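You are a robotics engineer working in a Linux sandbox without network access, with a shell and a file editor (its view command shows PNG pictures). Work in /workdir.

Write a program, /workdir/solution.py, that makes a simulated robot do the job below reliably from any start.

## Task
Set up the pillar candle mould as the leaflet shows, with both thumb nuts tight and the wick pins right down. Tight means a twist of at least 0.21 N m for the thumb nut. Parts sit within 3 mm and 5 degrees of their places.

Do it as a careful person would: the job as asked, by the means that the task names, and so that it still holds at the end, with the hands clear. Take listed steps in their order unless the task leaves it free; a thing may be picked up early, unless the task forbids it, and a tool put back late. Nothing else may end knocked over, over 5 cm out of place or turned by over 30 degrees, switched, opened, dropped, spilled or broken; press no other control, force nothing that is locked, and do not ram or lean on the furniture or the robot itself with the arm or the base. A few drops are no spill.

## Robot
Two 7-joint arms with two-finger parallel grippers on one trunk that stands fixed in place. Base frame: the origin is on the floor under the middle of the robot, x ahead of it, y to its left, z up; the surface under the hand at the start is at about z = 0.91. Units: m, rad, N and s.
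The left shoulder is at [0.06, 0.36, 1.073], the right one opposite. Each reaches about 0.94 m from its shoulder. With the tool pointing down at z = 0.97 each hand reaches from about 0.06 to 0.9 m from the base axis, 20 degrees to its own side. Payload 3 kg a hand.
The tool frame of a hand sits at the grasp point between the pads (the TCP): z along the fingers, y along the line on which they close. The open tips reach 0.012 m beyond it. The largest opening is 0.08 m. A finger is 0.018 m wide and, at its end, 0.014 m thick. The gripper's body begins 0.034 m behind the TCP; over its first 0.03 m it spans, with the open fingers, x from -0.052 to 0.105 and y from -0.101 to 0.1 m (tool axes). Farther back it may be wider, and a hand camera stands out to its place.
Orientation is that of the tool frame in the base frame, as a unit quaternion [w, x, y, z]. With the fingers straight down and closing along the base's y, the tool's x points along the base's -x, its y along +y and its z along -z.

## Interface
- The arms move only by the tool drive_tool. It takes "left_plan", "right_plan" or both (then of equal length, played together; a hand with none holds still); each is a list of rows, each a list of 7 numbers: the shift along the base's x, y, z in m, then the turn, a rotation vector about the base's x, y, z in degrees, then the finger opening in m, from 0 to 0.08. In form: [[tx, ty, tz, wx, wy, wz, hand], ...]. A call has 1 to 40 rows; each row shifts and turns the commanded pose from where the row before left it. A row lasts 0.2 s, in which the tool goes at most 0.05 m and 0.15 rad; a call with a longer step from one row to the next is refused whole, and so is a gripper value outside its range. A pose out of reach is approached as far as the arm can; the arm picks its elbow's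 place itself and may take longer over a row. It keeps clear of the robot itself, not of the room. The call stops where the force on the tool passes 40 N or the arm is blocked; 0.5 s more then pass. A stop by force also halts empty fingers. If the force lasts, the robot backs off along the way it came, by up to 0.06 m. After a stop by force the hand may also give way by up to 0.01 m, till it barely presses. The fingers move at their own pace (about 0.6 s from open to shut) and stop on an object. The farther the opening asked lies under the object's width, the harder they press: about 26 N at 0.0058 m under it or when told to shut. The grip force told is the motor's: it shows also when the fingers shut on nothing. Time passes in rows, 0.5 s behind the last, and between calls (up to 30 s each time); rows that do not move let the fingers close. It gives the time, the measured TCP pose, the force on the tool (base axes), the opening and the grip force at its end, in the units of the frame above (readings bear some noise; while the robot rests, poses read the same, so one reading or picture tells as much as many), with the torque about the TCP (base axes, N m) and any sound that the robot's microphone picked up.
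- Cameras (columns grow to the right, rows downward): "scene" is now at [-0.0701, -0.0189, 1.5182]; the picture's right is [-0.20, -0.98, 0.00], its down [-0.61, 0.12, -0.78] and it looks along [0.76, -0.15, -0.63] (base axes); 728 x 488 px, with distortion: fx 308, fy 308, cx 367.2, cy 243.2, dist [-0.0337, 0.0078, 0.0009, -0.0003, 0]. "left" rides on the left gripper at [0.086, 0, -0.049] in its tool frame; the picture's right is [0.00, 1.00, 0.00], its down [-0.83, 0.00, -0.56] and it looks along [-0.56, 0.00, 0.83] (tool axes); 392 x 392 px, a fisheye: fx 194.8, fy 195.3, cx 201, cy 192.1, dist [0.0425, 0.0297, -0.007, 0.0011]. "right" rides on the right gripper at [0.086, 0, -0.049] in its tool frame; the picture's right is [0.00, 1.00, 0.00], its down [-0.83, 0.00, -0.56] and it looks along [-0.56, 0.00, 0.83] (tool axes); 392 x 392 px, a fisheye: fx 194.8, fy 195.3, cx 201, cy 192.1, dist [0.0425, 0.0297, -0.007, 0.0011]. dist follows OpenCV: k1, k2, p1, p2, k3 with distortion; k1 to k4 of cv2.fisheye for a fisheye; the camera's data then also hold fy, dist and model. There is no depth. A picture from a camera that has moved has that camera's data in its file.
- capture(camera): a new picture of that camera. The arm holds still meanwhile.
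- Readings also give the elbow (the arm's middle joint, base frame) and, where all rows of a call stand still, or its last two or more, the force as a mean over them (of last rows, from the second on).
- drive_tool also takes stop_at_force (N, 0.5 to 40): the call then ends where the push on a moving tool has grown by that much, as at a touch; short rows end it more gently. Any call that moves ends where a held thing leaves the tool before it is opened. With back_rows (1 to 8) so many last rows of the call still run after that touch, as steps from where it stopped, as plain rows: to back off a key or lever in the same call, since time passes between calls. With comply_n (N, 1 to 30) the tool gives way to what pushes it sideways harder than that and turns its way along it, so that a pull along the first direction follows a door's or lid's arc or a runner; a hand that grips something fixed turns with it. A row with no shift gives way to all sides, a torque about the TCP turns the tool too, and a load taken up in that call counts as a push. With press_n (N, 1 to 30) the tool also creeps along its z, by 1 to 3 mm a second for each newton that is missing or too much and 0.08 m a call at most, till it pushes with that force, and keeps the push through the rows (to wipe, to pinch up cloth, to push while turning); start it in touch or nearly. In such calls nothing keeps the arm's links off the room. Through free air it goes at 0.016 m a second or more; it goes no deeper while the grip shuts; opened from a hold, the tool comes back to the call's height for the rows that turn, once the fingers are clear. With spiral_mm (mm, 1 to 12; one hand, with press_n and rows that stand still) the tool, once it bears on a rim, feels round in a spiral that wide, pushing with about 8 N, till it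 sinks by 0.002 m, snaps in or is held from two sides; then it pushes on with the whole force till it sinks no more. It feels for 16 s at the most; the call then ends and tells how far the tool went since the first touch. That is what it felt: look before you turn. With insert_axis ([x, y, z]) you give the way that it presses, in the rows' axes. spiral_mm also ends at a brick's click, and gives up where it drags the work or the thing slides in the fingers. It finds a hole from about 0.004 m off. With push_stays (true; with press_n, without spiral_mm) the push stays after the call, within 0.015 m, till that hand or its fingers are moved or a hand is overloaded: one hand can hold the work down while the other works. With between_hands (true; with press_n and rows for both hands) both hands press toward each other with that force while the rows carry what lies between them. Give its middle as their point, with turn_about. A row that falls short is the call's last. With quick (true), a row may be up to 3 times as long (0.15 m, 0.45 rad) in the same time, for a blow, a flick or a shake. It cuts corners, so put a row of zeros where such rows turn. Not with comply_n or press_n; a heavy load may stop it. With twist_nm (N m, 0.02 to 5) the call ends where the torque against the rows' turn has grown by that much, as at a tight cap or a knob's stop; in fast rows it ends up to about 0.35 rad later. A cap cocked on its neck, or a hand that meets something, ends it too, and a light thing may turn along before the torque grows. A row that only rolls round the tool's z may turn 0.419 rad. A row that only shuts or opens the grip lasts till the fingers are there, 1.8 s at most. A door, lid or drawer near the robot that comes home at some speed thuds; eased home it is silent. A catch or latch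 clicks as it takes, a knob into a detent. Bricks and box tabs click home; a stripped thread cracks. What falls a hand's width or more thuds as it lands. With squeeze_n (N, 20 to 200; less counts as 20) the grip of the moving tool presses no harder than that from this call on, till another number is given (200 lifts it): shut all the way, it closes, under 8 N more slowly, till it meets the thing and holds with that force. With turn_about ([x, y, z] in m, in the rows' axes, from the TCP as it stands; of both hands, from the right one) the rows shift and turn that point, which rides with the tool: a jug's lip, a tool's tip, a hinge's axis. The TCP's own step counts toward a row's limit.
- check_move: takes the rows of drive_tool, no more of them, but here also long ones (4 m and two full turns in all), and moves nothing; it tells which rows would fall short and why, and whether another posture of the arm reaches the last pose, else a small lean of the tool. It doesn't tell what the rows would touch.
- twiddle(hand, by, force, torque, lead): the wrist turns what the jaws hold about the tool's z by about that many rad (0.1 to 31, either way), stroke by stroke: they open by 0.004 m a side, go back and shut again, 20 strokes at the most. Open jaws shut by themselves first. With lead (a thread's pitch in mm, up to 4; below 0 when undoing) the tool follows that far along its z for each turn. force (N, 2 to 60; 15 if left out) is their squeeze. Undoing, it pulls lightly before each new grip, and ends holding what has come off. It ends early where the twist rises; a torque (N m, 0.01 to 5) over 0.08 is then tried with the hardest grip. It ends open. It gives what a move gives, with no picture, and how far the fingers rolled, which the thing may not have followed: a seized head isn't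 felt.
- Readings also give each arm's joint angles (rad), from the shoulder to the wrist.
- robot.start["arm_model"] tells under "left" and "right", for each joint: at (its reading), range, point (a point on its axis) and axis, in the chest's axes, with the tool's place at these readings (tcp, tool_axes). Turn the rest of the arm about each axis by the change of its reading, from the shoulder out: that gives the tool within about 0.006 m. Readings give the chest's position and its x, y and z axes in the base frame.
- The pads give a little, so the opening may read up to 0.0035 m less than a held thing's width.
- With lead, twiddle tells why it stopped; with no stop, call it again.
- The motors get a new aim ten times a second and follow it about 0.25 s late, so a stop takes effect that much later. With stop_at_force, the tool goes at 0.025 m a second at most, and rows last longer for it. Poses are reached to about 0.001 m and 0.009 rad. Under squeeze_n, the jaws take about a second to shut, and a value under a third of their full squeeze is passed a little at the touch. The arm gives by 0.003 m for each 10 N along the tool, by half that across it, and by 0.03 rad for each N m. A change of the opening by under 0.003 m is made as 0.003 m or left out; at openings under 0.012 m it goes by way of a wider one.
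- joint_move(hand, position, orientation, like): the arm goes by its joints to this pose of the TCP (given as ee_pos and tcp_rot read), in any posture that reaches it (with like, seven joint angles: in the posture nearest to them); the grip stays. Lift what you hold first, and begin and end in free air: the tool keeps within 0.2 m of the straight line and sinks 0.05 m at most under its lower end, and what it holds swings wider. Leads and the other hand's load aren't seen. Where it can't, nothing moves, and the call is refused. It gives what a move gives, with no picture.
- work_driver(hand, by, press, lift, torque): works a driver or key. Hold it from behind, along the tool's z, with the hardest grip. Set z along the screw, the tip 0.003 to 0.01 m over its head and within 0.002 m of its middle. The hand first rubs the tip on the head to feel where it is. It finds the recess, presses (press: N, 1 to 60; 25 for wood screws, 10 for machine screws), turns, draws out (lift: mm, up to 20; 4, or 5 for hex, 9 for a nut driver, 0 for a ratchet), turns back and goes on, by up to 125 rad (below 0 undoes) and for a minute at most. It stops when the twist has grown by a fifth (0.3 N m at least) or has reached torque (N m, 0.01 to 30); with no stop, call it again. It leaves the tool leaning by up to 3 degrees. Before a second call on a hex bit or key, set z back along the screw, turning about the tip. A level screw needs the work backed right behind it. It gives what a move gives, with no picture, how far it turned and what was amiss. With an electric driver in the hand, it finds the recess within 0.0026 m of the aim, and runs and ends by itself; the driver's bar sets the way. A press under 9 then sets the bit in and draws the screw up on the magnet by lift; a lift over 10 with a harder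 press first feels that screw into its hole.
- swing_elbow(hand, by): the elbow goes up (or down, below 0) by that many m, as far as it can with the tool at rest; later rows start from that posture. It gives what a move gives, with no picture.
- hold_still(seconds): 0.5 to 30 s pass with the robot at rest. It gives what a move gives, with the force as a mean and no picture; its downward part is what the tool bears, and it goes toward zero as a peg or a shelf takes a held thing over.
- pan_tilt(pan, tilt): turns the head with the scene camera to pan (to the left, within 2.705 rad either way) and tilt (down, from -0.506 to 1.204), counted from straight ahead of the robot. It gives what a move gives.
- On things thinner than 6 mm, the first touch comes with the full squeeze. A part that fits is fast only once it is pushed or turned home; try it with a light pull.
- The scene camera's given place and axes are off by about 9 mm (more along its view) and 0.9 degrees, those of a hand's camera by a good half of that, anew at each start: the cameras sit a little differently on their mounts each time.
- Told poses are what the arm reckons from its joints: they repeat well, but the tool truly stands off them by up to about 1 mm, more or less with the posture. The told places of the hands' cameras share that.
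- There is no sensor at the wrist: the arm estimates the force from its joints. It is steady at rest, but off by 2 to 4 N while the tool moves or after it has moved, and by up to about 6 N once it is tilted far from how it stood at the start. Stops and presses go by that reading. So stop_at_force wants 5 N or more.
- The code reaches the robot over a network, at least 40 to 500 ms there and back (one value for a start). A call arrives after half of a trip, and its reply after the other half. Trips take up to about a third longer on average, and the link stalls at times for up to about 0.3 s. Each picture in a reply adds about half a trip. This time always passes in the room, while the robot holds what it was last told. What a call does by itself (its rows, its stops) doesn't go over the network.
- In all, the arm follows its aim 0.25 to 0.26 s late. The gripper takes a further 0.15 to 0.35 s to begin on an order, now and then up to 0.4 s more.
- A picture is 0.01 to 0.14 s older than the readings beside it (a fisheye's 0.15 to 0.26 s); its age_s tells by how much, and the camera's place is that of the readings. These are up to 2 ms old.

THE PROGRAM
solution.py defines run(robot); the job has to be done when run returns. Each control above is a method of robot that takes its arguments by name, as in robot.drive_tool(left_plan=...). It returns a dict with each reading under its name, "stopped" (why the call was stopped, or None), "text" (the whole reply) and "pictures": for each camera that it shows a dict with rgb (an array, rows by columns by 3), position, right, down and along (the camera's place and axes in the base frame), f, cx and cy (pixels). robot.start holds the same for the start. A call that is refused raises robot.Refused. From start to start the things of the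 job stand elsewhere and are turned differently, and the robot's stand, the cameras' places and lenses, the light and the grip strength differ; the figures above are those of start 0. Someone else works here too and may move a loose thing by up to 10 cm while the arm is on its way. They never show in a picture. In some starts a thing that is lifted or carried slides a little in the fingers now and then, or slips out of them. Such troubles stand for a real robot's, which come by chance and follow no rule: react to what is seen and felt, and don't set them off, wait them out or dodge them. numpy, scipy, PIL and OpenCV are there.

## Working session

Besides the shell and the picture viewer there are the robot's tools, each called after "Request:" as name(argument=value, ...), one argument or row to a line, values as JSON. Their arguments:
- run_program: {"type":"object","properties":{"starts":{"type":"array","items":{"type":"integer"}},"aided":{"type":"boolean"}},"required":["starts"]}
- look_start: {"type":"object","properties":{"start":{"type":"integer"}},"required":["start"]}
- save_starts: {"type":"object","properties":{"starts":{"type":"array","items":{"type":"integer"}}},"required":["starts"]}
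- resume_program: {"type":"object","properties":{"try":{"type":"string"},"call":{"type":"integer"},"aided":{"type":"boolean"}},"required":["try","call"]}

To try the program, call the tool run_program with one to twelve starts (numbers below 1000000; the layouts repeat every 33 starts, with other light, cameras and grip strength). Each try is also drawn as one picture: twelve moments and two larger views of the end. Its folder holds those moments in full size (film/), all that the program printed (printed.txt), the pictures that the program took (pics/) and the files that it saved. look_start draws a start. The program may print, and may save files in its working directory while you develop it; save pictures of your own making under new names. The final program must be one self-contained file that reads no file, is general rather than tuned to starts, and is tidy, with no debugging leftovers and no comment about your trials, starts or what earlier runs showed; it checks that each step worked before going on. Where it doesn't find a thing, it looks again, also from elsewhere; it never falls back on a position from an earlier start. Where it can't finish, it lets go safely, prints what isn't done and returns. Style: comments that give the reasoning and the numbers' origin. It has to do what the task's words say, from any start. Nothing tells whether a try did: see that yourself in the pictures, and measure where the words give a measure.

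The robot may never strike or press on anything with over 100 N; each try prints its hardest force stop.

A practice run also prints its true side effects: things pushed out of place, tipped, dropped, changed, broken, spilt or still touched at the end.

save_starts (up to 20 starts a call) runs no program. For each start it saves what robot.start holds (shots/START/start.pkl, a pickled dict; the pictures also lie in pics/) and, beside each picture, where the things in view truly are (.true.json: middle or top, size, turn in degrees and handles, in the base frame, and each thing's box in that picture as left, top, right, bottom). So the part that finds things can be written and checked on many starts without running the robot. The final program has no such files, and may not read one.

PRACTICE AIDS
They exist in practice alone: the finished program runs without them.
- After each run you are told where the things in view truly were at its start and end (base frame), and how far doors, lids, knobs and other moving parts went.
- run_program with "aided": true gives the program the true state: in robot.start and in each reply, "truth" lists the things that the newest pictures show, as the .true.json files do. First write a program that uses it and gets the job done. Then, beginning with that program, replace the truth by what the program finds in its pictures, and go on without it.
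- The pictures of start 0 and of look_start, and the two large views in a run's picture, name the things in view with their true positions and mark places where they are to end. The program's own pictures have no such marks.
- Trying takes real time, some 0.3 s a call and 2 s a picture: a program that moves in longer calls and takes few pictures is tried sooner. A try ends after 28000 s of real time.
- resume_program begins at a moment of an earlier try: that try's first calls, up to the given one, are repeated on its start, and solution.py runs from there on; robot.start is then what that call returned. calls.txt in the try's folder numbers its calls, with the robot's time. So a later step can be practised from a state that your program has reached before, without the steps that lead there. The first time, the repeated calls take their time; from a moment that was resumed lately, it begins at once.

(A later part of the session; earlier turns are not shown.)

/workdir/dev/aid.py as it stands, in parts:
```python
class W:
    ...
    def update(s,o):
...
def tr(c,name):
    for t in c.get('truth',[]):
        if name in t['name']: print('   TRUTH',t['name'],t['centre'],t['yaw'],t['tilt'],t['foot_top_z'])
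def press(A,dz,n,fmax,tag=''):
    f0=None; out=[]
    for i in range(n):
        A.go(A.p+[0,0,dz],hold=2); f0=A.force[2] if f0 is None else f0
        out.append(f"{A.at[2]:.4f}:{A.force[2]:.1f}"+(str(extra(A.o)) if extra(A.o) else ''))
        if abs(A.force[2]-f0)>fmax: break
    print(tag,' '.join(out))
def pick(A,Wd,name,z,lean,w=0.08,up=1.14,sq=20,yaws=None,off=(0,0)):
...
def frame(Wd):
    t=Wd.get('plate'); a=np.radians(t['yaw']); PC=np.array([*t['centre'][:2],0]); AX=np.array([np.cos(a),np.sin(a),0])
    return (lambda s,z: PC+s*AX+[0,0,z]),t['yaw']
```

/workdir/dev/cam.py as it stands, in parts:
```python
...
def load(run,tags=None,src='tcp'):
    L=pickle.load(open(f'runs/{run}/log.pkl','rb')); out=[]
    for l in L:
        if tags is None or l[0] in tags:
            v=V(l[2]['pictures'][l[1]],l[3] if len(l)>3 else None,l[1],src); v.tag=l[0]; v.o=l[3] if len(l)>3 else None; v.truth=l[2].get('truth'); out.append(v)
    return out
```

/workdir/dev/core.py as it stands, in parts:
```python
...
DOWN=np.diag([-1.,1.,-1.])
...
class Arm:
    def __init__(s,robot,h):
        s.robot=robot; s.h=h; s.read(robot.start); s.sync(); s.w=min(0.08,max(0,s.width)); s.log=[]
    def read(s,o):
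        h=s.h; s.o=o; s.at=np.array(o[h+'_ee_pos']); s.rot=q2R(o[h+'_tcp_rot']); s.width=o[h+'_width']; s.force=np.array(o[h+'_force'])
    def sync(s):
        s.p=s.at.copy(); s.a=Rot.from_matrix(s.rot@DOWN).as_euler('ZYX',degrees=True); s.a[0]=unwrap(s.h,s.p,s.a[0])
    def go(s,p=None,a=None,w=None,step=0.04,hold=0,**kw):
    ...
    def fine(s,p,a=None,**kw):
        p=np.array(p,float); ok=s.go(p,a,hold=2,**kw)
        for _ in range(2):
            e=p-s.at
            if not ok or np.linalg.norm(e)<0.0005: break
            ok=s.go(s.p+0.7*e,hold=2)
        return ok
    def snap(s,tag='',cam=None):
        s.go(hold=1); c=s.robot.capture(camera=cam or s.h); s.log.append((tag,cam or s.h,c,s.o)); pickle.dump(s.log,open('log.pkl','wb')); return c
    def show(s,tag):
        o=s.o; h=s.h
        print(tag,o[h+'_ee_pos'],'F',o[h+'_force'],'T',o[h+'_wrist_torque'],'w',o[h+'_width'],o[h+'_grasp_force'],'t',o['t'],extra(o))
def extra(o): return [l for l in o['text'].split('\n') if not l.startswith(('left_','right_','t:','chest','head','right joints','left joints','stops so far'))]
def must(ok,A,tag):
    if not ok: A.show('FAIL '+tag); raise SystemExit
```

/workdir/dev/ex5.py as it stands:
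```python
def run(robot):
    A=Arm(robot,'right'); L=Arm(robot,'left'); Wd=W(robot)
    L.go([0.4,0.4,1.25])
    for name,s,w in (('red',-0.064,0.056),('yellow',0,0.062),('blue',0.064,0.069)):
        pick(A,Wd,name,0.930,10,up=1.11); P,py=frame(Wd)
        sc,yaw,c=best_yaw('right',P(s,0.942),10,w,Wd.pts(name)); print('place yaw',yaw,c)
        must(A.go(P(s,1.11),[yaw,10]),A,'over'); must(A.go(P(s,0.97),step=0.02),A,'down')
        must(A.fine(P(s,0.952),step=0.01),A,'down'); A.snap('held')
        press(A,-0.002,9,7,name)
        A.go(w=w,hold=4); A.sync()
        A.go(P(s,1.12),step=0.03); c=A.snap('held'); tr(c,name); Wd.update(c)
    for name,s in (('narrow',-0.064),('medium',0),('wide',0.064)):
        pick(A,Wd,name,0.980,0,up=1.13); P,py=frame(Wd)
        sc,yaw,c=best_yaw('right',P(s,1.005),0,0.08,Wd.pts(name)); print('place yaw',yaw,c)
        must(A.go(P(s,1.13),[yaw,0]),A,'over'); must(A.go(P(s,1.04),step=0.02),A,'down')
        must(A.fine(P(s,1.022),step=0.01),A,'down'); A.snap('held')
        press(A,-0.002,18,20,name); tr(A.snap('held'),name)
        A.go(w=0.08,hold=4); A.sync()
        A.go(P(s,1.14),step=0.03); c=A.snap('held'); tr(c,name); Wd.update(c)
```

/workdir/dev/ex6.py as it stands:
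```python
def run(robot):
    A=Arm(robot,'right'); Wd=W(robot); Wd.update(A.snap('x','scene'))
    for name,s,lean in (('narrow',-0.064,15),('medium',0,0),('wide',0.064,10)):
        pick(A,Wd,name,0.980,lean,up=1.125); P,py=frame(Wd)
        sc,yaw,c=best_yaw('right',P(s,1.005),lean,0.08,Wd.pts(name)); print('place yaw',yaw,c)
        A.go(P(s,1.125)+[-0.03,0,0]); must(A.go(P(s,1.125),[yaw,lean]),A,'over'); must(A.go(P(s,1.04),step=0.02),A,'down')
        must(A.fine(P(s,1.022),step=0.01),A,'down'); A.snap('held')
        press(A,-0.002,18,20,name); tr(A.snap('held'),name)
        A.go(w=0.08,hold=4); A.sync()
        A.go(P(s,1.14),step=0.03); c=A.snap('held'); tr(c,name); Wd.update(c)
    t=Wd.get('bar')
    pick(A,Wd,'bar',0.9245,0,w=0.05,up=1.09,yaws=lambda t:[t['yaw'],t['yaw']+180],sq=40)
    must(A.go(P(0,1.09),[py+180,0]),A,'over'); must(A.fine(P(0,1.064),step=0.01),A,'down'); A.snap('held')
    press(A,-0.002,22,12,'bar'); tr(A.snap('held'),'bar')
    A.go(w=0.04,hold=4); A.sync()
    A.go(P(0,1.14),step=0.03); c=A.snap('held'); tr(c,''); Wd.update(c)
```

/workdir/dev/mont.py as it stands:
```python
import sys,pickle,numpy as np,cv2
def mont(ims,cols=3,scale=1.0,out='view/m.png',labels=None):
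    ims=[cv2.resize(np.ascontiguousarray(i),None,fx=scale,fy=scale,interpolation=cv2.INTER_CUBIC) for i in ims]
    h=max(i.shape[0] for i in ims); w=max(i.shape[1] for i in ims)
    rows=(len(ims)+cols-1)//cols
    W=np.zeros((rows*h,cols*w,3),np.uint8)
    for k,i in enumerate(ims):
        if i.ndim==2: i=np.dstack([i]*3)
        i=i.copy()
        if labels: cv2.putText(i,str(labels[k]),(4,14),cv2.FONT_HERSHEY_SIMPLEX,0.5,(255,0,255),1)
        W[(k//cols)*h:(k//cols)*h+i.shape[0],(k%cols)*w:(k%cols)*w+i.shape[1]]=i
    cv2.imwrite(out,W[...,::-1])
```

View /workdir/view/a.png

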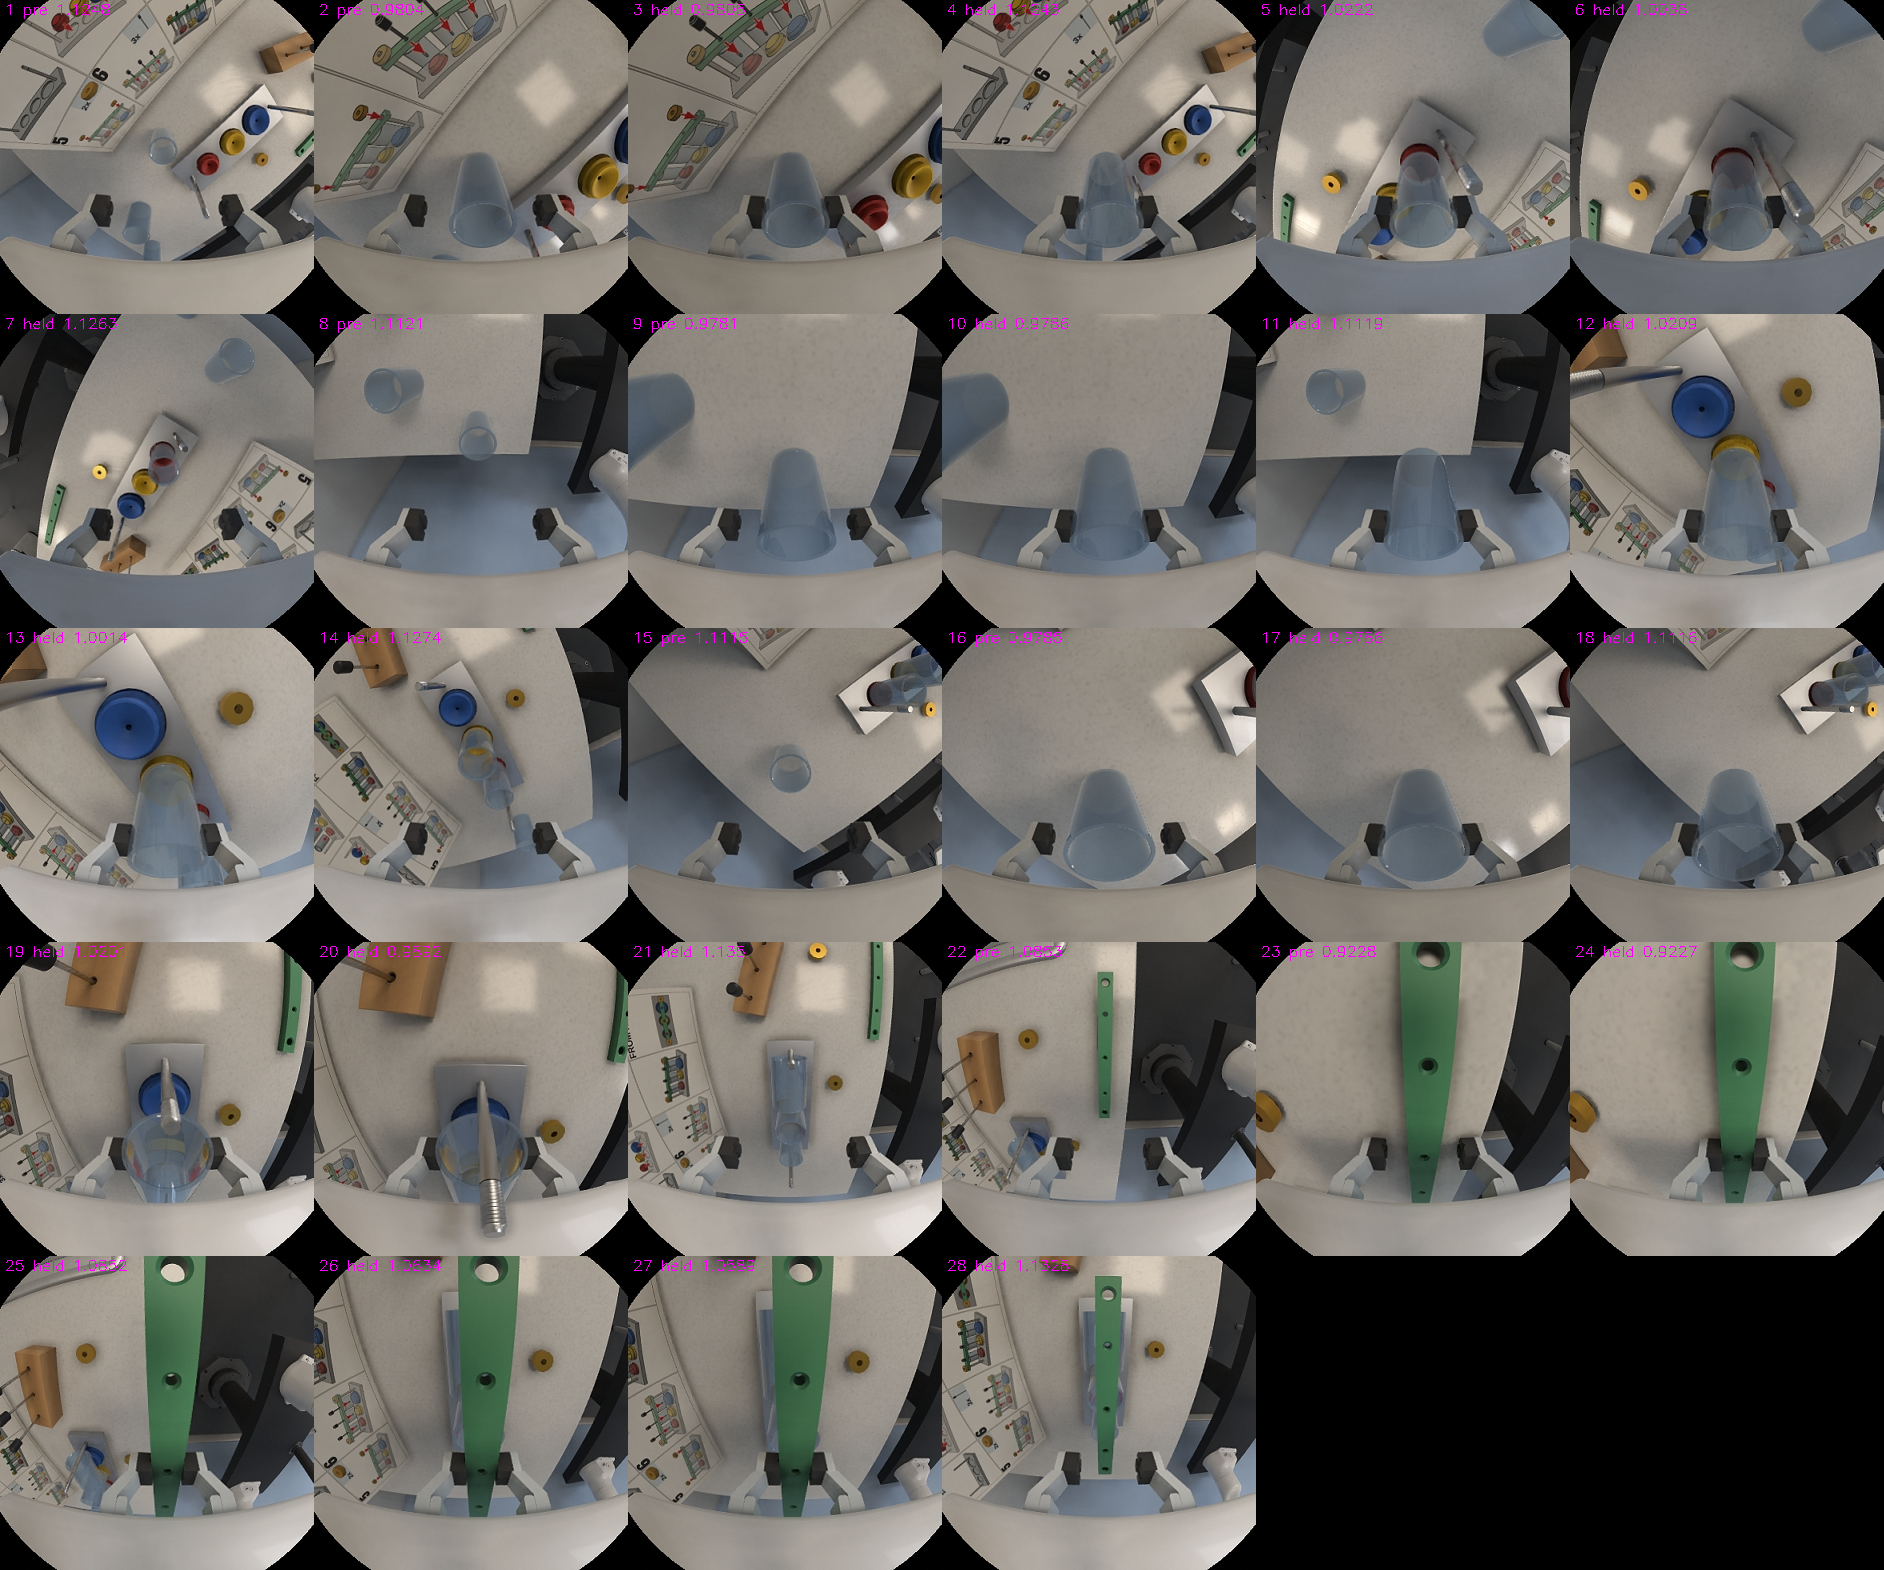

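```bash
cd /workdir && sed -i "s/; A.sync()$//" dev/ex5.py dev/ex6.py && sed -i "s/(('narrow',-0.064,15),('medium',0,0),('wide',0.064,10))/(('wide',0.064,10),)/; s/up=1.125/up=1.135/; s/P(s,1.125)/P(s,1.135)/g; s/press(A,-0.002,18,20,name)/press(A,-0.003,18,9,name)/" dev/ex6.py && cat dev/core.py dev/aid.py dev/ex6.py > solution.py
```

```text
(no output)
```

Request:
resume_program(
  try="runs/013_start11",
  call=202,
  aided=true,
)

```text
start 11: the program ran to its end; ended at 391 s after 85 calls; force stops 0; side effects: none; picture: runs/014_start11/film.png
truly, at the start (base frame, m): mould plate middle [0.685, -0.192, 0.978], turned -90.0 degrees; red silicone cone middle [0.762, -0.017, 0.922], turned -120.0 degrees; narrow mould tube middle [0.781, -0.097, 0.95], turned 97.0 degrees; yellow silicone cone middle [0.576, -0.117, 0.922], turned -168.0 degrees; medium mould tube middle [0.579, 0.14, 0.95], turned 66.0 degrees; blue silicone cone middle [0.595, 0.03, 0.922], turned -62.0 degrees; wide mould tube middle [0.692, 0.064, 0.95], turned -168.0 degrees; clamp bar middle [0.521, -0.436, 0.916], turned 89.0 degrees; wick pin middle [0.747, -0.377, 0.977], turned -14.0 degrees; wick pin middle [0.735, -0.426, 0.977], turned -14.0 degrees; wick pin middle [0.725, -0.467, 0.977], turned -14.0 degrees; thumb nut middle [0.595, -0.225, 0.917], turned 98.0 degrees; thumb nut middle [0.636, -0.471, 0.917], turned -1.0 degrees; pin holder middle [0.735, -0.424, 0.932], turned -104.0 degrees
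truly, at the end (base frame, m): mould plate middle [0.685, -0.192, 0.978], turned -90.0 degrees; red silicone cone middle [0.685, -0.128, 0.934], turned 40.0 degrees; narrow mould tube middle [0.685, -0.128, 0.976], turned -96.0 degrees; yellow silicone cone middle [0.685, -0.192, 0.934], turned 141.0 degrees; medium mould tube middle [0.686, -0.192, 0.976], turned 37.0 degrees; blue silicone cone middle [0.685, -0.256, 0.934], turned -54.0 degrees; wide mould tube middle [0.685, -0.256, 0.976], turned 139.0 degrees; clamp bar middle [0.685, -0.192, 1.022], turned 90.0 degrees; wick pin middle [0.747, -0.377, 0.977], turned -14.0 degrees; wick pin middle [0.735, -0.426, 0.977], turned -14.0 degrees; wick pin middle [0.725, -0.467, 0.977], turned -14.0 degrees; thumb nut middle [0.595, -0.225, 0.917], turned 98.0 degrees; thumb nut middle [0.636, -0.471, 0.917], turned -1.0 degrees; leaflet middle [0.949, -0.207, 1.043], turned -84.0 degrees; pin holder middle [0.735, -0.424, 0.932], turned -104.0 degrees
grip wide yaw 144 clear 0.061 [0.6917, 0.0641, 0.9801] F [1.2, 1.7, -0.1] T [-0.15, -0.07, 0.11] w 0.0556 16.9 t 298.2 []
   TRUTH wide mould tube [0.692, 0.064, 1.103] -167.0 0 [1.063, 1.143]
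place yaw 89.44745563349856 0.013335495058031235
wide 1.0192:0.6 1.0161:0.5 1.0130:0.3 1.0099:0.1 1.0075:0.3 1.0062:4.9 1.0062:9.9
   TRUTH wide mould tube [0.685, -0.256, 0.976] 138.0 0 [0.936, 1.016]
   TRUTH wide mould tube [0.685, -0.256, 0.976] 138.0 0 [0.936, 1.016]
grip bar yaw 89 clear 0.033 [0.5207, -0.4354, 0.9248] F [2.4, -0.1, -0.8] T [0.08, 0.06, 0.1] w 0.0198 43.0 t 345.1 []
   TRUTH clamp bar [0.522, -0.437, 1.08] 89.0 0 [1.074, 1.086]
bar 1.0623:-0.5 1.0604:-0.7 1.0581:-0.7 1.0567:-0.6 1.0540:-1.2 1.0525:-2.0 1.0504:-1.6 1.0482:-1.4 1.0459:-1.0 1.0444:-1.0 1.0424:-0.4 1.0414:1.4 1.0392:2.1 1.0377:2.5 1.0364:5.0 1.0364:6.9 1.0363:10.3 1.0337:3.9 1.0306:9.1 1.0306:12.6
   TRUTH clamp bar [0.685, -0.192, 1.022] 90.0 0 [1.016, 1.028]
   TRUTH mould plate [0.685, -0.192, 0.978] -90.0 0 [0.91, 1.046]
   TRUTH red silicone cone [0.685, -0.128, 0.934] 40.0 0 [0.922, 0.946]
   TRUTH narrow mould tube [0.685, -0.128, 0.976] -96.0 0 [0.936, 1.016]
   TRUTH yellow silicone cone [0.685, -0.192, 0.934] 141.0 0 [0.922, 0.946]
   TRUTH medium mould tube [0.686, -0.192, 0.976] 37.0 0 [0.936, 1.016]
   TRUTH blue silicone cone [0.685, -0.256, 0.934] -54.0 0 [0.922, 0.946]
   TRUTH wide mould tube [0.685, -0.256, 0.976] 139.0 0 [0.936, 1.016]
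   TRUTH clamp bar [0.685, -0.192, 1.022] 90.0 0 [1.016, 1.028]
   TRUTH wick pin [0.747, -0.377, 0.977] -14.0 2 [0.916, 1.037]
   TRUTH wick pin [0.735, -0.426, 0.977] -14.0 2 [0.916, 1.037]
   TRUTH wick pin [0.725, -0.467, 0.977] -14.0 2 [0.916, 1.037]
   TRUTH thumb nut [0.595, -0.225, 0.917] 98.0 0 [0.91, 0.925]
   TRUTH thumb nut [0.636, -0.471, 0.917] -1.0 0 [0.91, 0.925]
   TRUTH leaflet [0.949, -0.207, 1.043] -84.0 0 [0.91, 1.175]
   TRUTH pin holder [0.735, -0.424, 0.932] -104.0 0 [0.91, 0.955]
```

```bash
cd /workdir && tail -2 runs/014_start11/calls.txt && cat > dev/ex7.py <<'E'
def tw(A,**kw):
    o=A.robot.twiddle(hand=A.h,**kw); A.read(o); A.show('twiddle'); print('   ',[k for k in o if not k.startswith(('left','right','chest','head'))],o['right joints allow a turn about the tool\'s z of'] if 'right joints allow a turn about the tool\'s z of' in o else None); A.sync(); A.w=min(0.08,A.width); print('   yaw',A.a)
def run(robot):
    A=Arm(robot,'right'); Wd=W(robot); Wd.update(A.snap('x','scene'))
    P,py=frame(Wd)
    pick(A,Wd,'nut0',0.924,0,w=0.05,up=1.11,sq=20)
    s=0.106
    must(A.go(P(s,1.11),[0,0]),A,'over'); must(A.fine(P(s,1.068),step=0.01),A,'down'); A.snap('held')
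    press(A,-0.0015,16,5,'nut'); tr(A.snap('held'),'nut')
    tw(A,by=6.3,force=15,torque=0.3,lead=1.25); tr(A.snap('held'),'nut')
    tw(A,by=31,force=15,torque=0.3,lead=1.25); tr(A.snap('held'),'nut')
E
cat dev/core.py dev/aid.py dev/ex7.py > solution.py
```

```text
286 391.2 s drive_tool
287 391.3 s capture
```

Request:
resume_program(
  try="runs/014_start11",
  call=287,
  aided=true,
)

```text
start 11: the program ran to its end; ended at 543 s after 46 calls; force stops 0; side effects: none; picture: runs/015_start11/film.png
truly, at the start (base frame, m): mould plate middle [0.685, -0.192, 0.978], turned -90.0 degrees; red silicone cone middle [0.762, -0.017, 0.922], turned -120.0 degrees; narrow mould tube middle [0.781, -0.097, 0.95], turned 97.0 degrees; yellow silicone cone middle [0.576, -0.117, 0.922], turned -168.0 degrees; medium mould tube middle [0.579, 0.14, 0.95], turned 66.0 degrees; blue silicone cone middle [0.595, 0.03, 0.922], turned -62.0 degrees; wide mould tube middle [0.692, 0.064, 0.95], turned -168.0 degrees; clamp bar middle [0.521, -0.436, 0.916], turned 89.0 degrees; wick pin middle [0.747, -0.377, 0.977], turned -14.0 degrees; wick pin middle [0.735, -0.426, 0.977], turned -14.0 degrees; wick pin middle [0.725, -0.467, 0.977], turned -14.0 degrees; thumb nut middle [0.595, -0.225, 0.917], turned 98.0 degrees; thumb nut middle [0.636, -0.471, 0.917], turned -1.0 degrees; pin holder middle [0.735, -0.424, 0.932], turned -104.0 degrees
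truly, at the end (base frame, m): mould plate middle [0.685, -0.192, 0.978], turned -90.0 degrees; red silicone cone middle [0.685, -0.128, 0.934], turned 40.0 degrees; narrow mould tube middle [0.685, -0.128, 0.976], turned -96.0 degrees; yellow silicone cone middle [0.685, -0.192, 0.934], turned 141.0 degrees; medium mould tube middle [0.686, -0.192, 0.976], turned 37.0 degrees; blue silicone cone middle [0.685, -0.256, 0.934], turned -54.0 degrees; wide mould tube middle [0.685, -0.256, 0.976], turned 139.0 degrees; clamp bar middle [0.686, -0.192, 1.022], turned 90.0 degrees; wick pin middle [0.747, -0.377, 0.977], turned -14.0 degrees; wick pin middle [0.735, -0.426, 0.977], turned -14.0 degrees; wick pin middle [0.725, -0.467, 0.977], turned -14.0 degrees; thumb nut middle [0.685, -0.298, 1.038], turned 168.0 degrees; thumb nut middle [0.636, -0.471, 0.917], turned -1.0 degrees; pin holder middle [0.735, -0.424, 0.932], turned -104.0 degrees; leaflet middle [0.949, -0.207, 1.043], turned -84.0 degrees
truly, parts that move: sink unit cupboard door turns from 0 (shut) to 94 (open) degrees: 0 at the start, 0 to 0 on the way, 0 at the end
grip nut0 yaw 14 clear 0.015 [0.5953, -0.2254, 0.9238] F [2.0, 1.7, 1.2] T [-0.17, 0.32, 0.17] w 0.0294 17.7 t 407.9 []
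   TRUTH thumb nut [0.595, -0.226, 1.103] 97.0 0 [1.096, 1.111]
   TRUTH thumb nut [0.636, -0.471, 0.917] -1.0 0 [0.91, 0.925]
nut 1.0664:0.0 1.0654:0.1 1.0638:0.1 1.0623:-0.4 1.0611:-0.1 1.0594:-0.9 1.0579:0.1 1.0562:-0.1 1.0546:-0.4 1.0529:-0.6 1.0519:0.0 1.0503:0.4 1.0491:1.1 1.0491:4.4 1.0491:5.9
   TRUTH thumb nut [0.685, -0.298, 1.043] 83.0 0 [1.035, 1.05]
   TRUTH thumb nut [0.636, -0.471, 0.917] -1.0 0 [0.91, 0.925]
twiddle [0.6848, -0.2981, 1.0483] F [0.6, 1.7, 0.0] T [-0.19, 0.15, -0.21] w 0.0455 0.1 t 471.9 ['fingers rolled: 6.301', 'strokes: 4']
    ['stopped', 'text', 't', 'fingers rolled', 'strokes', 'truth', 'pictures'] None
   yaw [-0.68753835 -0.00137504 -0.22917456]
   TRUTH thumb nut [0.685, -0.298, 1.041] 81.0 0 [1.034, 1.049]
   TRUTH thumb nut [0.636, -0.471, 0.917] -1.0 0 [0.91, 0.925]
twiddle [0.6849, -0.2983, 1.0447] F [2.5, 1.5, 1.0] T [-0.35, 0.17, 0.13] w 0.046 0.0 t 541.9 ['fingers rolled: 17.279', 'strokes: 7']
    ['stopped', 'text', 't', 'fingers rolled', 'strokes', 'truth', 'pictures'] None
   yaw [-91.13176675  -0.49259645  -0.6434534 ]
   TRUTH thumb nut [0.685, -0.298, 1.038] 168.0 0 [1.031, 1.046]
   TRUTH thumb nut [0.636, -0.471, 0.917] -1.0 0 [0.91, 0.925]
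```

```bash
cd /workdir && tail -1 runs/015_start11/calls.txt && cat > dev/ex8.py <<'E'
def tw(A,**kw):
    o=A.robot.twiddle(hand=A.h,**kw); A.read(o); A.show('twiddle'); print('   ',{k:o[k] for k in o if not k.startswith(('left','right','chest','head','text','truth','pict'))}); A.sync(); A.w=min(0.08,A.width); print('   yaw',A.a); return o
def run(robot):
    A=Arm(robot,'right'); Wd=W(robot); A.go(hold=1); Wd.update(A.snap('x','scene'))
    for i in range(3):
        o=tw(A,by=31,force=15,torque=0.3,lead=1.25); c=A.snap('held'); tr(c,'nut'); tr(c,'plate')
        if len(extra(o))>2 or o['stopped']: break
    o=tw(A,by=1.5,force=15,torque=0.3,lead=1.25); c=A.snap('held'); tr(c,'nut'); tr(c,'plate')
    A.go(w=0.0,hold=6,squeeze_n=60); A.show('grip')
    for k in range(8):
        A.go(a=A.a+[-1,0,0],hold=3); A.show('turn %.1f %.1f'%(A.a[0],Rot.from_matrix(A.rot@DOWN).as_euler('ZYX',degrees=True)[0]))
    c=A.snap('held'); tr(c,'nut'); tr(c,'plate')
    A.go(w=0.05,hold=4); A.show('open')
    A.go(A.p+[0,0,0.08]); Wd.update(A.snap('held'))
E
sed -i "s/s.robot=robot; s.h=h; s.read(robot.start);/s.robot=robot; s.h=h; s.read(robot.start if h+'_ee_pos' in robot.start else robot.hold_still(seconds=0.5));/" dev/core.py; cat dev/core.py dev/aid.py dev/ex8.py > solution.py
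```

```text
333 543.1 s capture
```

Request:
resume_program(
  try="runs/015_start11",
  call=333,
  aided=true,
)

```text
start 11: the program ran to its end; ended at 700 s after 27 calls; force stops 0; side effects: none; picture: runs/016_start11/film.png
truly, at the start (base frame, m): mould plate middle [0.685, -0.192, 0.978], turned -90.0 degrees; red silicone cone middle [0.762, -0.017, 0.922], turned -120.0 degrees; narrow mould tube middle [0.781, -0.097, 0.95], turned 97.0 degrees; yellow silicone cone middle [0.576, -0.117, 0.922], turned -168.0 degrees; medium mould tube middle [0.579, 0.14, 0.95], turned 66.0 degrees; blue silicone cone middle [0.595, 0.03, 0.922], turned -62.0 degrees; wide mould tube middle [0.692, 0.064, 0.95], turned -168.0 degrees; clamp bar middle [0.521, -0.436, 0.916], turned 89.0 degrees; wick pin middle [0.747, -0.377, 0.977], turned -14.0 degrees; wick pin middle [0.735, -0.426, 0.977], turned -14.0 degrees; wick pin middle [0.725, -0.467, 0.977], turned -14.0 degrees; thumb nut middle [0.595, -0.225, 0.917], turned 98.0 degrees; thumb nut middle [0.636, -0.471, 0.917], turned -1.0 degrees; pin holder middle [0.735, -0.424, 0.932], turned -104.0 degrees
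truly, at the end (base frame, m): mould plate middle [0.684, -0.193, 0.978], turned -90.0 degrees; red silicone cone middle [0.684, -0.129, 0.934], turned 40.0 degrees; narrow mould tube middle [0.684, -0.129, 0.976], turned -96.0 degrees; yellow silicone cone middle [0.684, -0.193, 0.934], turned 141.0 degrees; medium mould tube middle [0.685, -0.193, 0.976], turned 37.0 degrees; blue silicone cone middle [0.684, -0.256, 0.934], turned -55.0 degrees; wide mould tube middle [0.684, -0.256, 0.976], turned 138.0 degrees; clamp bar middle [0.684, -0.193, 1.03], turned 90.0 degrees; wick pin middle [0.747, -0.377, 0.977], turned -14.0 degrees; wick pin middle [0.735, -0.426, 0.977], turned -14.0 degrees; wick pin middle [0.725, -0.467, 0.977], turned -14.0 degrees; thumb nut middle [0.683, -0.299, 1.035], turned -90.0 degrees; thumb nut middle [0.636, -0.471, 0.917], turned -1.0 degrees; pin holder middle [0.735, -0.424, 0.932], turned -104.0 degrees; leaflet middle [0.949, -0.207, 1.043], turned -84.0 degrees
truly, parts that move: sink unit cupboard door turns from 0 (shut) to 94 (open) degrees: 0 at the start, 0 to 0 on the way, 0 at the end
7, 1.042]
   TRUTH thumb nut [0.636, -0.471, 0.917] -1.0 0 [0.91, 0.925]
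   TRUTH mould plate [0.685, -0.192, 0.978] -90.0 0 [0.91, 1.046]
twiddle [0.683, -0.2986, 1.0426] F [1.8, 0.3, 1.4] T [-0.15, 0.17, 0.19] w 0.0447 0.1 t 663.5 ['fingers rolled: 4.59', 'strokes: 5', 'stopped: the twist at the wrist rose to the torque asked for']
    {'stopped': 'the twist at the wrist rose to the torque asked for', 't': 663.5, 'fingers rolled': 4.59, 'strokes': 5}
   yaw [-3.89874879  0.22524716 -0.12237278]
   TRUTH thumb nut [0.683, -0.299, 1.035] -79.0 0 [1.027, 1.042]
   TRUTH thumb nut [0.636, -0.471, 0.917] -1.0 0 [0.91, 0.925]
   TRUTH mould plate [0.684, -0.193, 0.978] -90.0 0 [0.91, 1.046]
twiddle [0.6833, -0.2987, 1.0427] F [0.8, 0.3, -0.1] T [0.03, 0.07, 0.01] w 0.045 0.0 t 678.1 ['fingers rolled: 0.017', 'strokes: 2', 'stopped: the twist at the wrist rose to the torque asked for']
    {'stopped': 'the twist at the wrist rose to the torque asked for', 't': 678.1, 'fingers rolled': 0.017, 'strokes': 2}
   yaw [-12.62958282   0.2403799    0.08868218]
   TRUTH thumb nut [0.683, -0.299, 1.035] -82.0 0 [1.027, 1.042]
   TRUTH thumb nut [0.636, -0.471, 0.917] -1.0 0 [0.91, 0.925]
   TRUTH mould plate [0.684, -0.193, 0.978] -90.0 0 [0.91, 1.046]
grip [0.6833, -0.2987, 1.0427] F [0.9, 0.3, 0.1] T [-0.01, 0.1, 0.02] w 0.0286 43.4 t 681.9 []
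turn -13.6 -13.2 [0.6833, -0.2987, 1.0427] F [1.3, -0.3, -0.1] T [0.08, 0.1, 0.2] w 0.0286 43.0 t 683.3 []
turn -14.6 -14.2 [0.6833, -0.2987, 1.0427] F [0.8, -0.3, 0.1] T [-0.02, 0.17, 0.32] w 0.0286 42.7 t 684.8 []
turn -15.6 -15.2 [0.6833, -0.2987, 1.0427] F [1.3, -0.8, 0.7] T [0.08, 0.04, 0.33] w 0.0286 43.4 t 686.3 []
turn -16.6 -16.2 [0.6833, -0.2987, 1.0427] F [1.4, -0.2, 0.1] T [0.21, 0.05, 0.33] w 0.0286 42.5 t 687.7 []
turn -17.6 -17.1 [0.6833, -0.2987, 1.0427] F [1.6, -0.6, 0.2] T [0.0, 0.23, 0.38] w 0.0286 42.6 t 689.2 []
turn -18.6 -18.1 [0.6833, -0.2987, 1.0427] F [1.8, 0.1, 0.4] T [0.22, 0.34, 0.34] w 0.0286 42.9 t 690.7 []
turn -19.6 -19.3 [0.6833, -0.2987, 1.0426] F [2.3, 0.4, 1.0] T [0.24, 0.25, 0.24] w 0.0286 42.9 t 692.1 []
turn -20.6 -20.0 [0.6833, -0.2987, 1.0426] F [2.4, 0.3, 1.0] T [0.36, 0.28, 0.23] w 0.0286 43.0 t 693.6 []
   TRUTH thumb nut [0.683, -0.299, 1.035] -90.0 0 [1.027, 1.042]
   TRUTH thumb nut [0.636, -0.471, 0.917] -1.0 0 [0.91, 0.925]
   TRUTH mould plate [0.684, -0.193, 0.978] -90.0 0 [0.91, 1.046]
open [0.6833, -0.2987, 1.0427] F [2.2, 0.2, 1.1] T [0.26, 0.24, 0.0] w 0.0497 0.1 t 697.0 []
```

```bash
cd /workdir && head -7 runs/016_start11/printed.txt; python3 - <<'E'
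import sys; sys.path.insert(0,'dev')
from cam import *
from mont import mont
Vs=load('015_start11')[1:]+load('016_start11')[1:]
for v in Vs:
    print([(t['name'],t['centre'],t['yaw'],t['tilt'],t['foot_top_z']) for t in v.truth if 'bar' in t['name']])
mont([v.rgb for v in Vs],5,0.9,'view/a.png',labels=[f"{i+1} {v.tag} {v.o['right_ee_pos'][2]}" for i,v in enumerate(Vs)])
E
```

```text
twiddle [0.6846, -0.2979, 1.0417] F [1.2, -0.4, 0.6] T [0.03, -0.03, 0.11] w 0.0447 0.0 t 612.1 ['fingers rolled: 15.708', 'strokes: 6']
    {'stopped': None, 't': 612.1, 'fingers rolled': 15.708, 'strokes': 6}
   yaw [-91.45726451  -0.33029236  -0.48204074]
   TRUTH thumb nut [0.685, -0.298, 1.035] -16.0 0 [1.027, 1.042]
   TRUTH thumb nut [0.636, -0.471, 0.917] -1.0 0 [0.91, 0.925]
   TRUTH mould plate [0.685, -0.192, 0.978] -90.0 0 [0.91, 1.046]
twiddle [0.683, -0.2986, 1.0426] F [1.8, 0.3, 1.4] T [-0.15, 0.17, 0.19] w 0.0447 0.1 t 663.5 ['fingers rolled: 4.59', 'strokes: 5', 'stopped: the twist at the wrist rose to the torque asked for']
[('clamp bar', [0.685, -0.192, 1.022], 90.0, 0, [1.016, 1.028])]
[('clamp bar', [0.685, -0.192, 1.022], 90.0, 0, [1.016, 1.028])]
[('clamp bar', [0.685, -0.192, 1.022], 90.0, 0, [1.016, 1.028])]
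[('clamp bar', [0.685, -0.192, 1.022], 90.0, 0, [1.016, 1.028])]
[('clamp bar', [0.685, -0.192, 1.022], 90.0, 0, [1.016, 1.028])]
[('clamp bar', [0.686, -0.192, 1.022], 90.0, 0, [1.016, 1.028])]
[('clamp bar', [0.686, -0.192, 1.022], 90.0, 0, [1.016, 1.028])]
[('clamp bar', [0.686, -0.192, 1.022], 90.0, 0, [1.016, 1.028])]
[('clamp bar', [0.685, -0.193, 1.028], 90.0, 4, [1.014, 1.041])]
[('clamp bar', [0.684, -0.193, 1.03], 90.0, 5, [1.013, 1.046])]
[('clamp bar', [0.684, -0.193, 1.03], 90.0, 5, [1.013, 1.046])]
[('clamp bar', [0.684, -0.193, 1.03], 90.0, 5, [1.013, 1.047])]
[('clamp bar', [0.684, -0.193, 1.03], 90.0, 5, [1.013, 1.047])]
```

View /workdir/view/a.png

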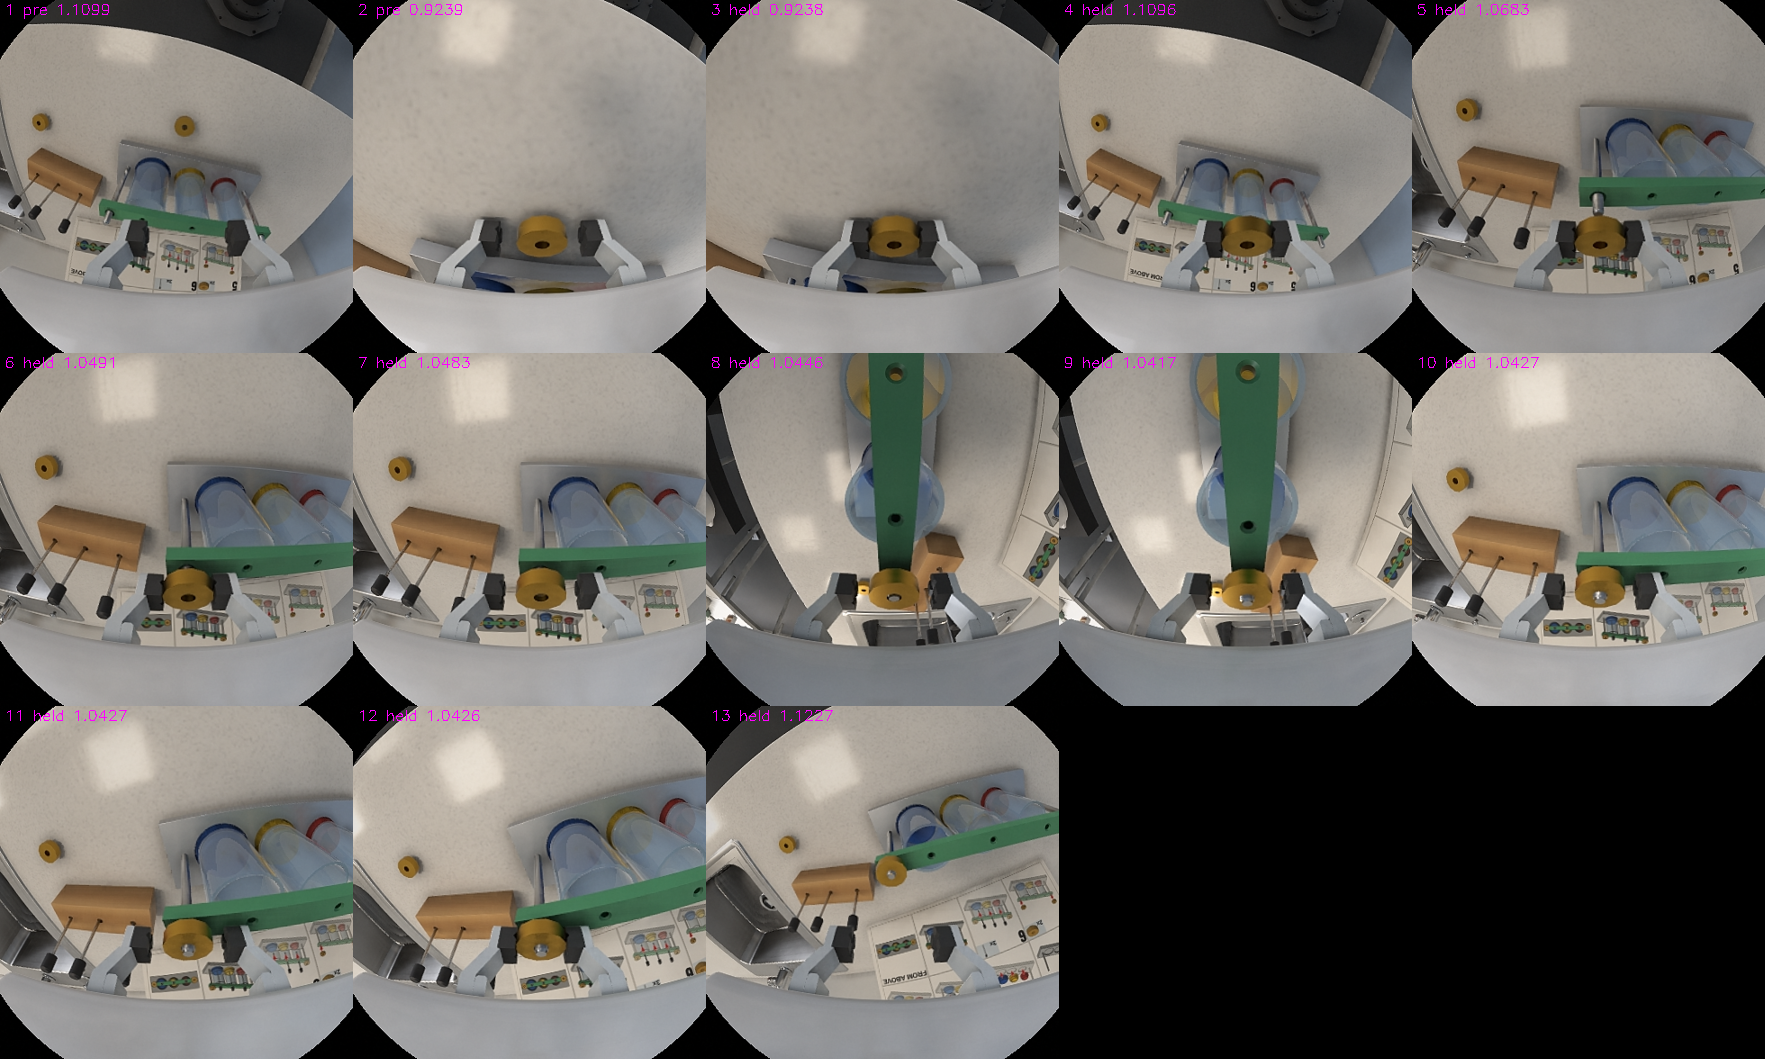

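```bash
cd /workdir && cat > dev/ex9.py <<'E'
def tw(A,**kw):
    o=A.robot.twiddle(hand=A.h,**kw); A.read(o); A.sync(); A.w=min(0.08,A.width)
    c=A.snap('tw'); print('tw',kw,A.at,o['fingers rolled'],o['strokes'],o['stopped'],'t',o['t'],'yaw %.0f'%A.a[0],[(t['name'][:7],t['centre'],t['yaw'],t['tilt']) for t in c['truth'] if t['name'] in('thumb nut','clamp bar','mould plate')]); return o
def hop(A,p):
    A.go(w=0.05,hold=2); A.go([*A.p[:2],1.1]); A.go([*p[:2],1.1],[0,0]); A.fine(p,step=0.02)
def run(robot):
    A=Arm(robot,'right'); Wd=W(robot); A.go(hold=1); Wd.update(A.snap('x','scene'))
    tw(A,by=6.4,force=15,lead=1.25)
    A.go(A.p+[0,0,0.07]); P,py=frame(Wd)
    name=[k for k,t in Wd.T.items() if 'nut' in k and t['centre'][2]<0.93][0]
    pick(A,Wd,name,0.924,0,w=0.05,up=1.11,sq=20)
    s=-0.106
    must(A.go(P(s,1.11),[0,0]),A,'over'); must(A.fine(P(s,1.068),step=0.01),A,'down'); A.snap('held')
    A.go(P(s,1.04),step=0.004,stop_at_force=5); A.show('contact')
    for i in range(4):
        if tw(A,by=31,force=15,lead=1.25)['stopped']: break
    hop(A,P(0.106,1.043))
    for i in range(2):
        if tw(A,by=12,force=15,lead=1.25)['stopped']: break
    tw(A,by=3,force=15,lead=1.25,torque=0.3)
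    hop(A,P(-0.106,1.0425))
    tw(A,by=3,force=15,lead=1.25,torque=0.3)
    A.go(w=0.05,hold=2); A.go([*A.p[:2],1.12]); A.snap('end')
E
cat dev/core.py dev/aid.py dev/ex9.py > solution.py
```

```text
(no output)
```

Request:
resume_program(
  try="runs/015_start11",
  call=333,
  aided=true,
)

```text
start 11: the program ran to its end; ended at 981 s after 64 calls; force stops 0; side effects: none; picture: runs/017_start11/film.png
truly, at the start (base frame, m): mould plate middle [0.685, -0.192, 0.978], turned -90.0 degrees; red silicone cone middle [0.762, -0.017, 0.922], turned -120.0 degrees; narrow mould tube middle [0.781, -0.097, 0.95], turned 97.0 degrees; yellow silicone cone middle [0.576, -0.117, 0.922], turned -168.0 degrees; medium mould tube middle [0.579, 0.14, 0.95], turned 66.0 degrees; blue silicone cone middle [0.595, 0.03, 0.922], turned -62.0 degrees; wide mould tube middle [0.692, 0.064, 0.95], turned -168.0 degrees; clamp bar middle [0.521, -0.436, 0.916], turned 89.0 degrees; wick pin middle [0.747, -0.377, 0.977], turned -14.0 degrees; wick pin middle [0.735, -0.426, 0.977], turned -14.0 degrees; wick pin middle [0.725, -0.467, 0.977], turned -14.0 degrees; thumb nut middle [0.595, -0.225, 0.917], turned 98.0 degrees; thumb nut middle [0.636, -0.471, 0.917], turned -1.0 degrees; pin holder middle [0.735, -0.424, 0.932], turned -104.0 degrees
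truly, at the end (base frame, m): mould plate middle [0.685, -0.192, 0.978], turned -91.0 degrees; red silicone cone middle [0.687, -0.129, 0.934], turned 39.0 degrees; narrow mould tube middle [0.687, -0.128, 0.976], turned -97.0 degrees; yellow silicone cone middle [0.686, -0.192, 0.934], turned 140.0 degrees; medium mould tube middle [0.686, -0.192, 0.976], turned 35.0 degrees; blue silicone cone middle [0.685, -0.256, 0.934], turned -55.0 degrees; wide mould tube middle [0.685, -0.256, 0.976], turned 138.0 degrees; clamp bar middle [0.686, -0.192, 1.022], turned 89.0 degrees; wick pin middle [0.747, -0.377, 0.977], turned -14.0 degrees; wick pin middle [0.735, -0.426, 0.977], turned -14.0 degrees; wick pin middle [0.725, -0.467, 0.977], turned -14.0 degrees; thumb nut middle [0.683, -0.298, 1.036], turned -164.0 degrees; thumb nut middle [0.687, -0.086, 1.035], turned -151.0 degrees; leaflet middle [0.949, -0.207, 1.043], turned -84.0 degrees; pin holder middle [0.735, -0.424, 0.932], turned -104.0 degrees
]
   TRUTH thumb nut [0.636, -0.471, 1.104] -2.0 0 [1.096, 1.111]
contact [0.6853, -0.086, 1.0487] F [2.2, 0.2, 2.0] T [-0.04, 0.32, 0.12] w 0.0289 17.0 t 616.8 ["stopped in row 7 (right hand): the force on the tool changed by as much as was asked; the commanded pose now lies on the row's line, as far along as the tool got"]
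tw {'by': 31, 'force': 15, 'lead': 1.25} [ 0.6846 -0.0861  1.0464] 17.104 6 None t 682.4 yaw -81 [('mould p', [0.685, -0.192, 0.978], -90.0, 0), ('clamp b', [0.686, -0.192, 1.022], 90.0, 0), ('thumb n', [0.685, -0.298, 1.037], 158.0, 0), ('thumb n', [0.685, -0.086, 1.04], 55.0, 0)]
tw {'by': 31, 'force': 15, 'lead': 1.25} [ 0.6846 -0.0862  1.0434] 15.708 6 None t 747.6 yaw -81 [('mould p', [0.685, -0.192, 0.978], -90.0, 0), ('clamp b', [0.686, -0.192, 1.022], 90.0, 0), ('thumb n', [0.685, -0.298, 1.037], 158.0, 0), ('thumb n', [0.685, -0.086, 1.036], -126.0, 0)]
tw {'by': 31, 'force': 15, 'lead': 1.25} [ 0.6855 -0.0851  1.0445] 8.552 7 None t 815.6 yaw 92 [('mould p', [0.685, -0.192, 0.978], -90.0, 0), ('clamp b', [0.686, -0.191, 1.022], 90.0, 0), ('thumb n', [0.685, -0.298, 1.037], 158.0, 0), ('thumb n', [0.686, -0.086, 1.035], -151.0, 0)]
tw {'by': 31, 'force': 15, 'lead': 1.25} [ 0.6858 -0.085   1.0445] 0.506 4 it turns too hard, or the strokes slip, at about 0.69 N m t 847.2 yaw 66 [('mould p', [0.685, -0.192, 0.978], -90.0, 0), ('clamp b', [0.686, -0.191, 1.022], 90.0, 0), ('thumb n', [0.685, -0.298, 1.037], 158.0, 0), ('thumb n', [0.686, -0.086, 1.035], -151.0, 0)]
tw {'by': 12, 'force': 15, 'lead': 1.25} [ 0.6839 -0.298   1.0422] 4.398 6 it turns too hard, or the strokes slip, at about 0.35 N m t 902.5 yaw -11 [('mould p', [0.684, -0.192, 0.978], -91.0, 0), ('clamp b', [0.685, -0.192, 1.022], 89.0, 0), ('thumb n', [0.683, -0.298, 1.036], -116.0, 0), ('thumb n', [0.686, -0.086, 1.035], -150.0, 0)]
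tw {'by': 3, 'force': 15, 'lead': 1.25, 'torque': 0.3} [ 0.6835 -0.298   1.0422] 1.117 3 the twist at the wrist rose to the torque asked for t 928.5 yaw 31 [('mould p', [0.684, -0.192, 0.978], -91.0, 0), ('clamp b', [0.685, -0.192, 1.022], 89.0, 0), ('thumb n', [0.683, -0.298, 1.036], -164.0, 0), ('thumb n', [0.686, -0.086, 1.035], -150.0, 0)]
tw {'by': 3, 'force': 15, 'lead': 1.25, 'torque': 0.3} [ 0.686  -0.0863  1.042 ] 3.002 4 None t 975.7 yaw 8 [('mould p', [0.685, -0.192, 0.978], -91.0, 0), ('clamp b', [0.686, -0.192, 1.022], 89.0, 0), ('thumb n', [0.683, -0.298, 1.036], -164.0, 0), ('thumb n', [0.687, -0.086, 1.035], -151.0, 0)]
```

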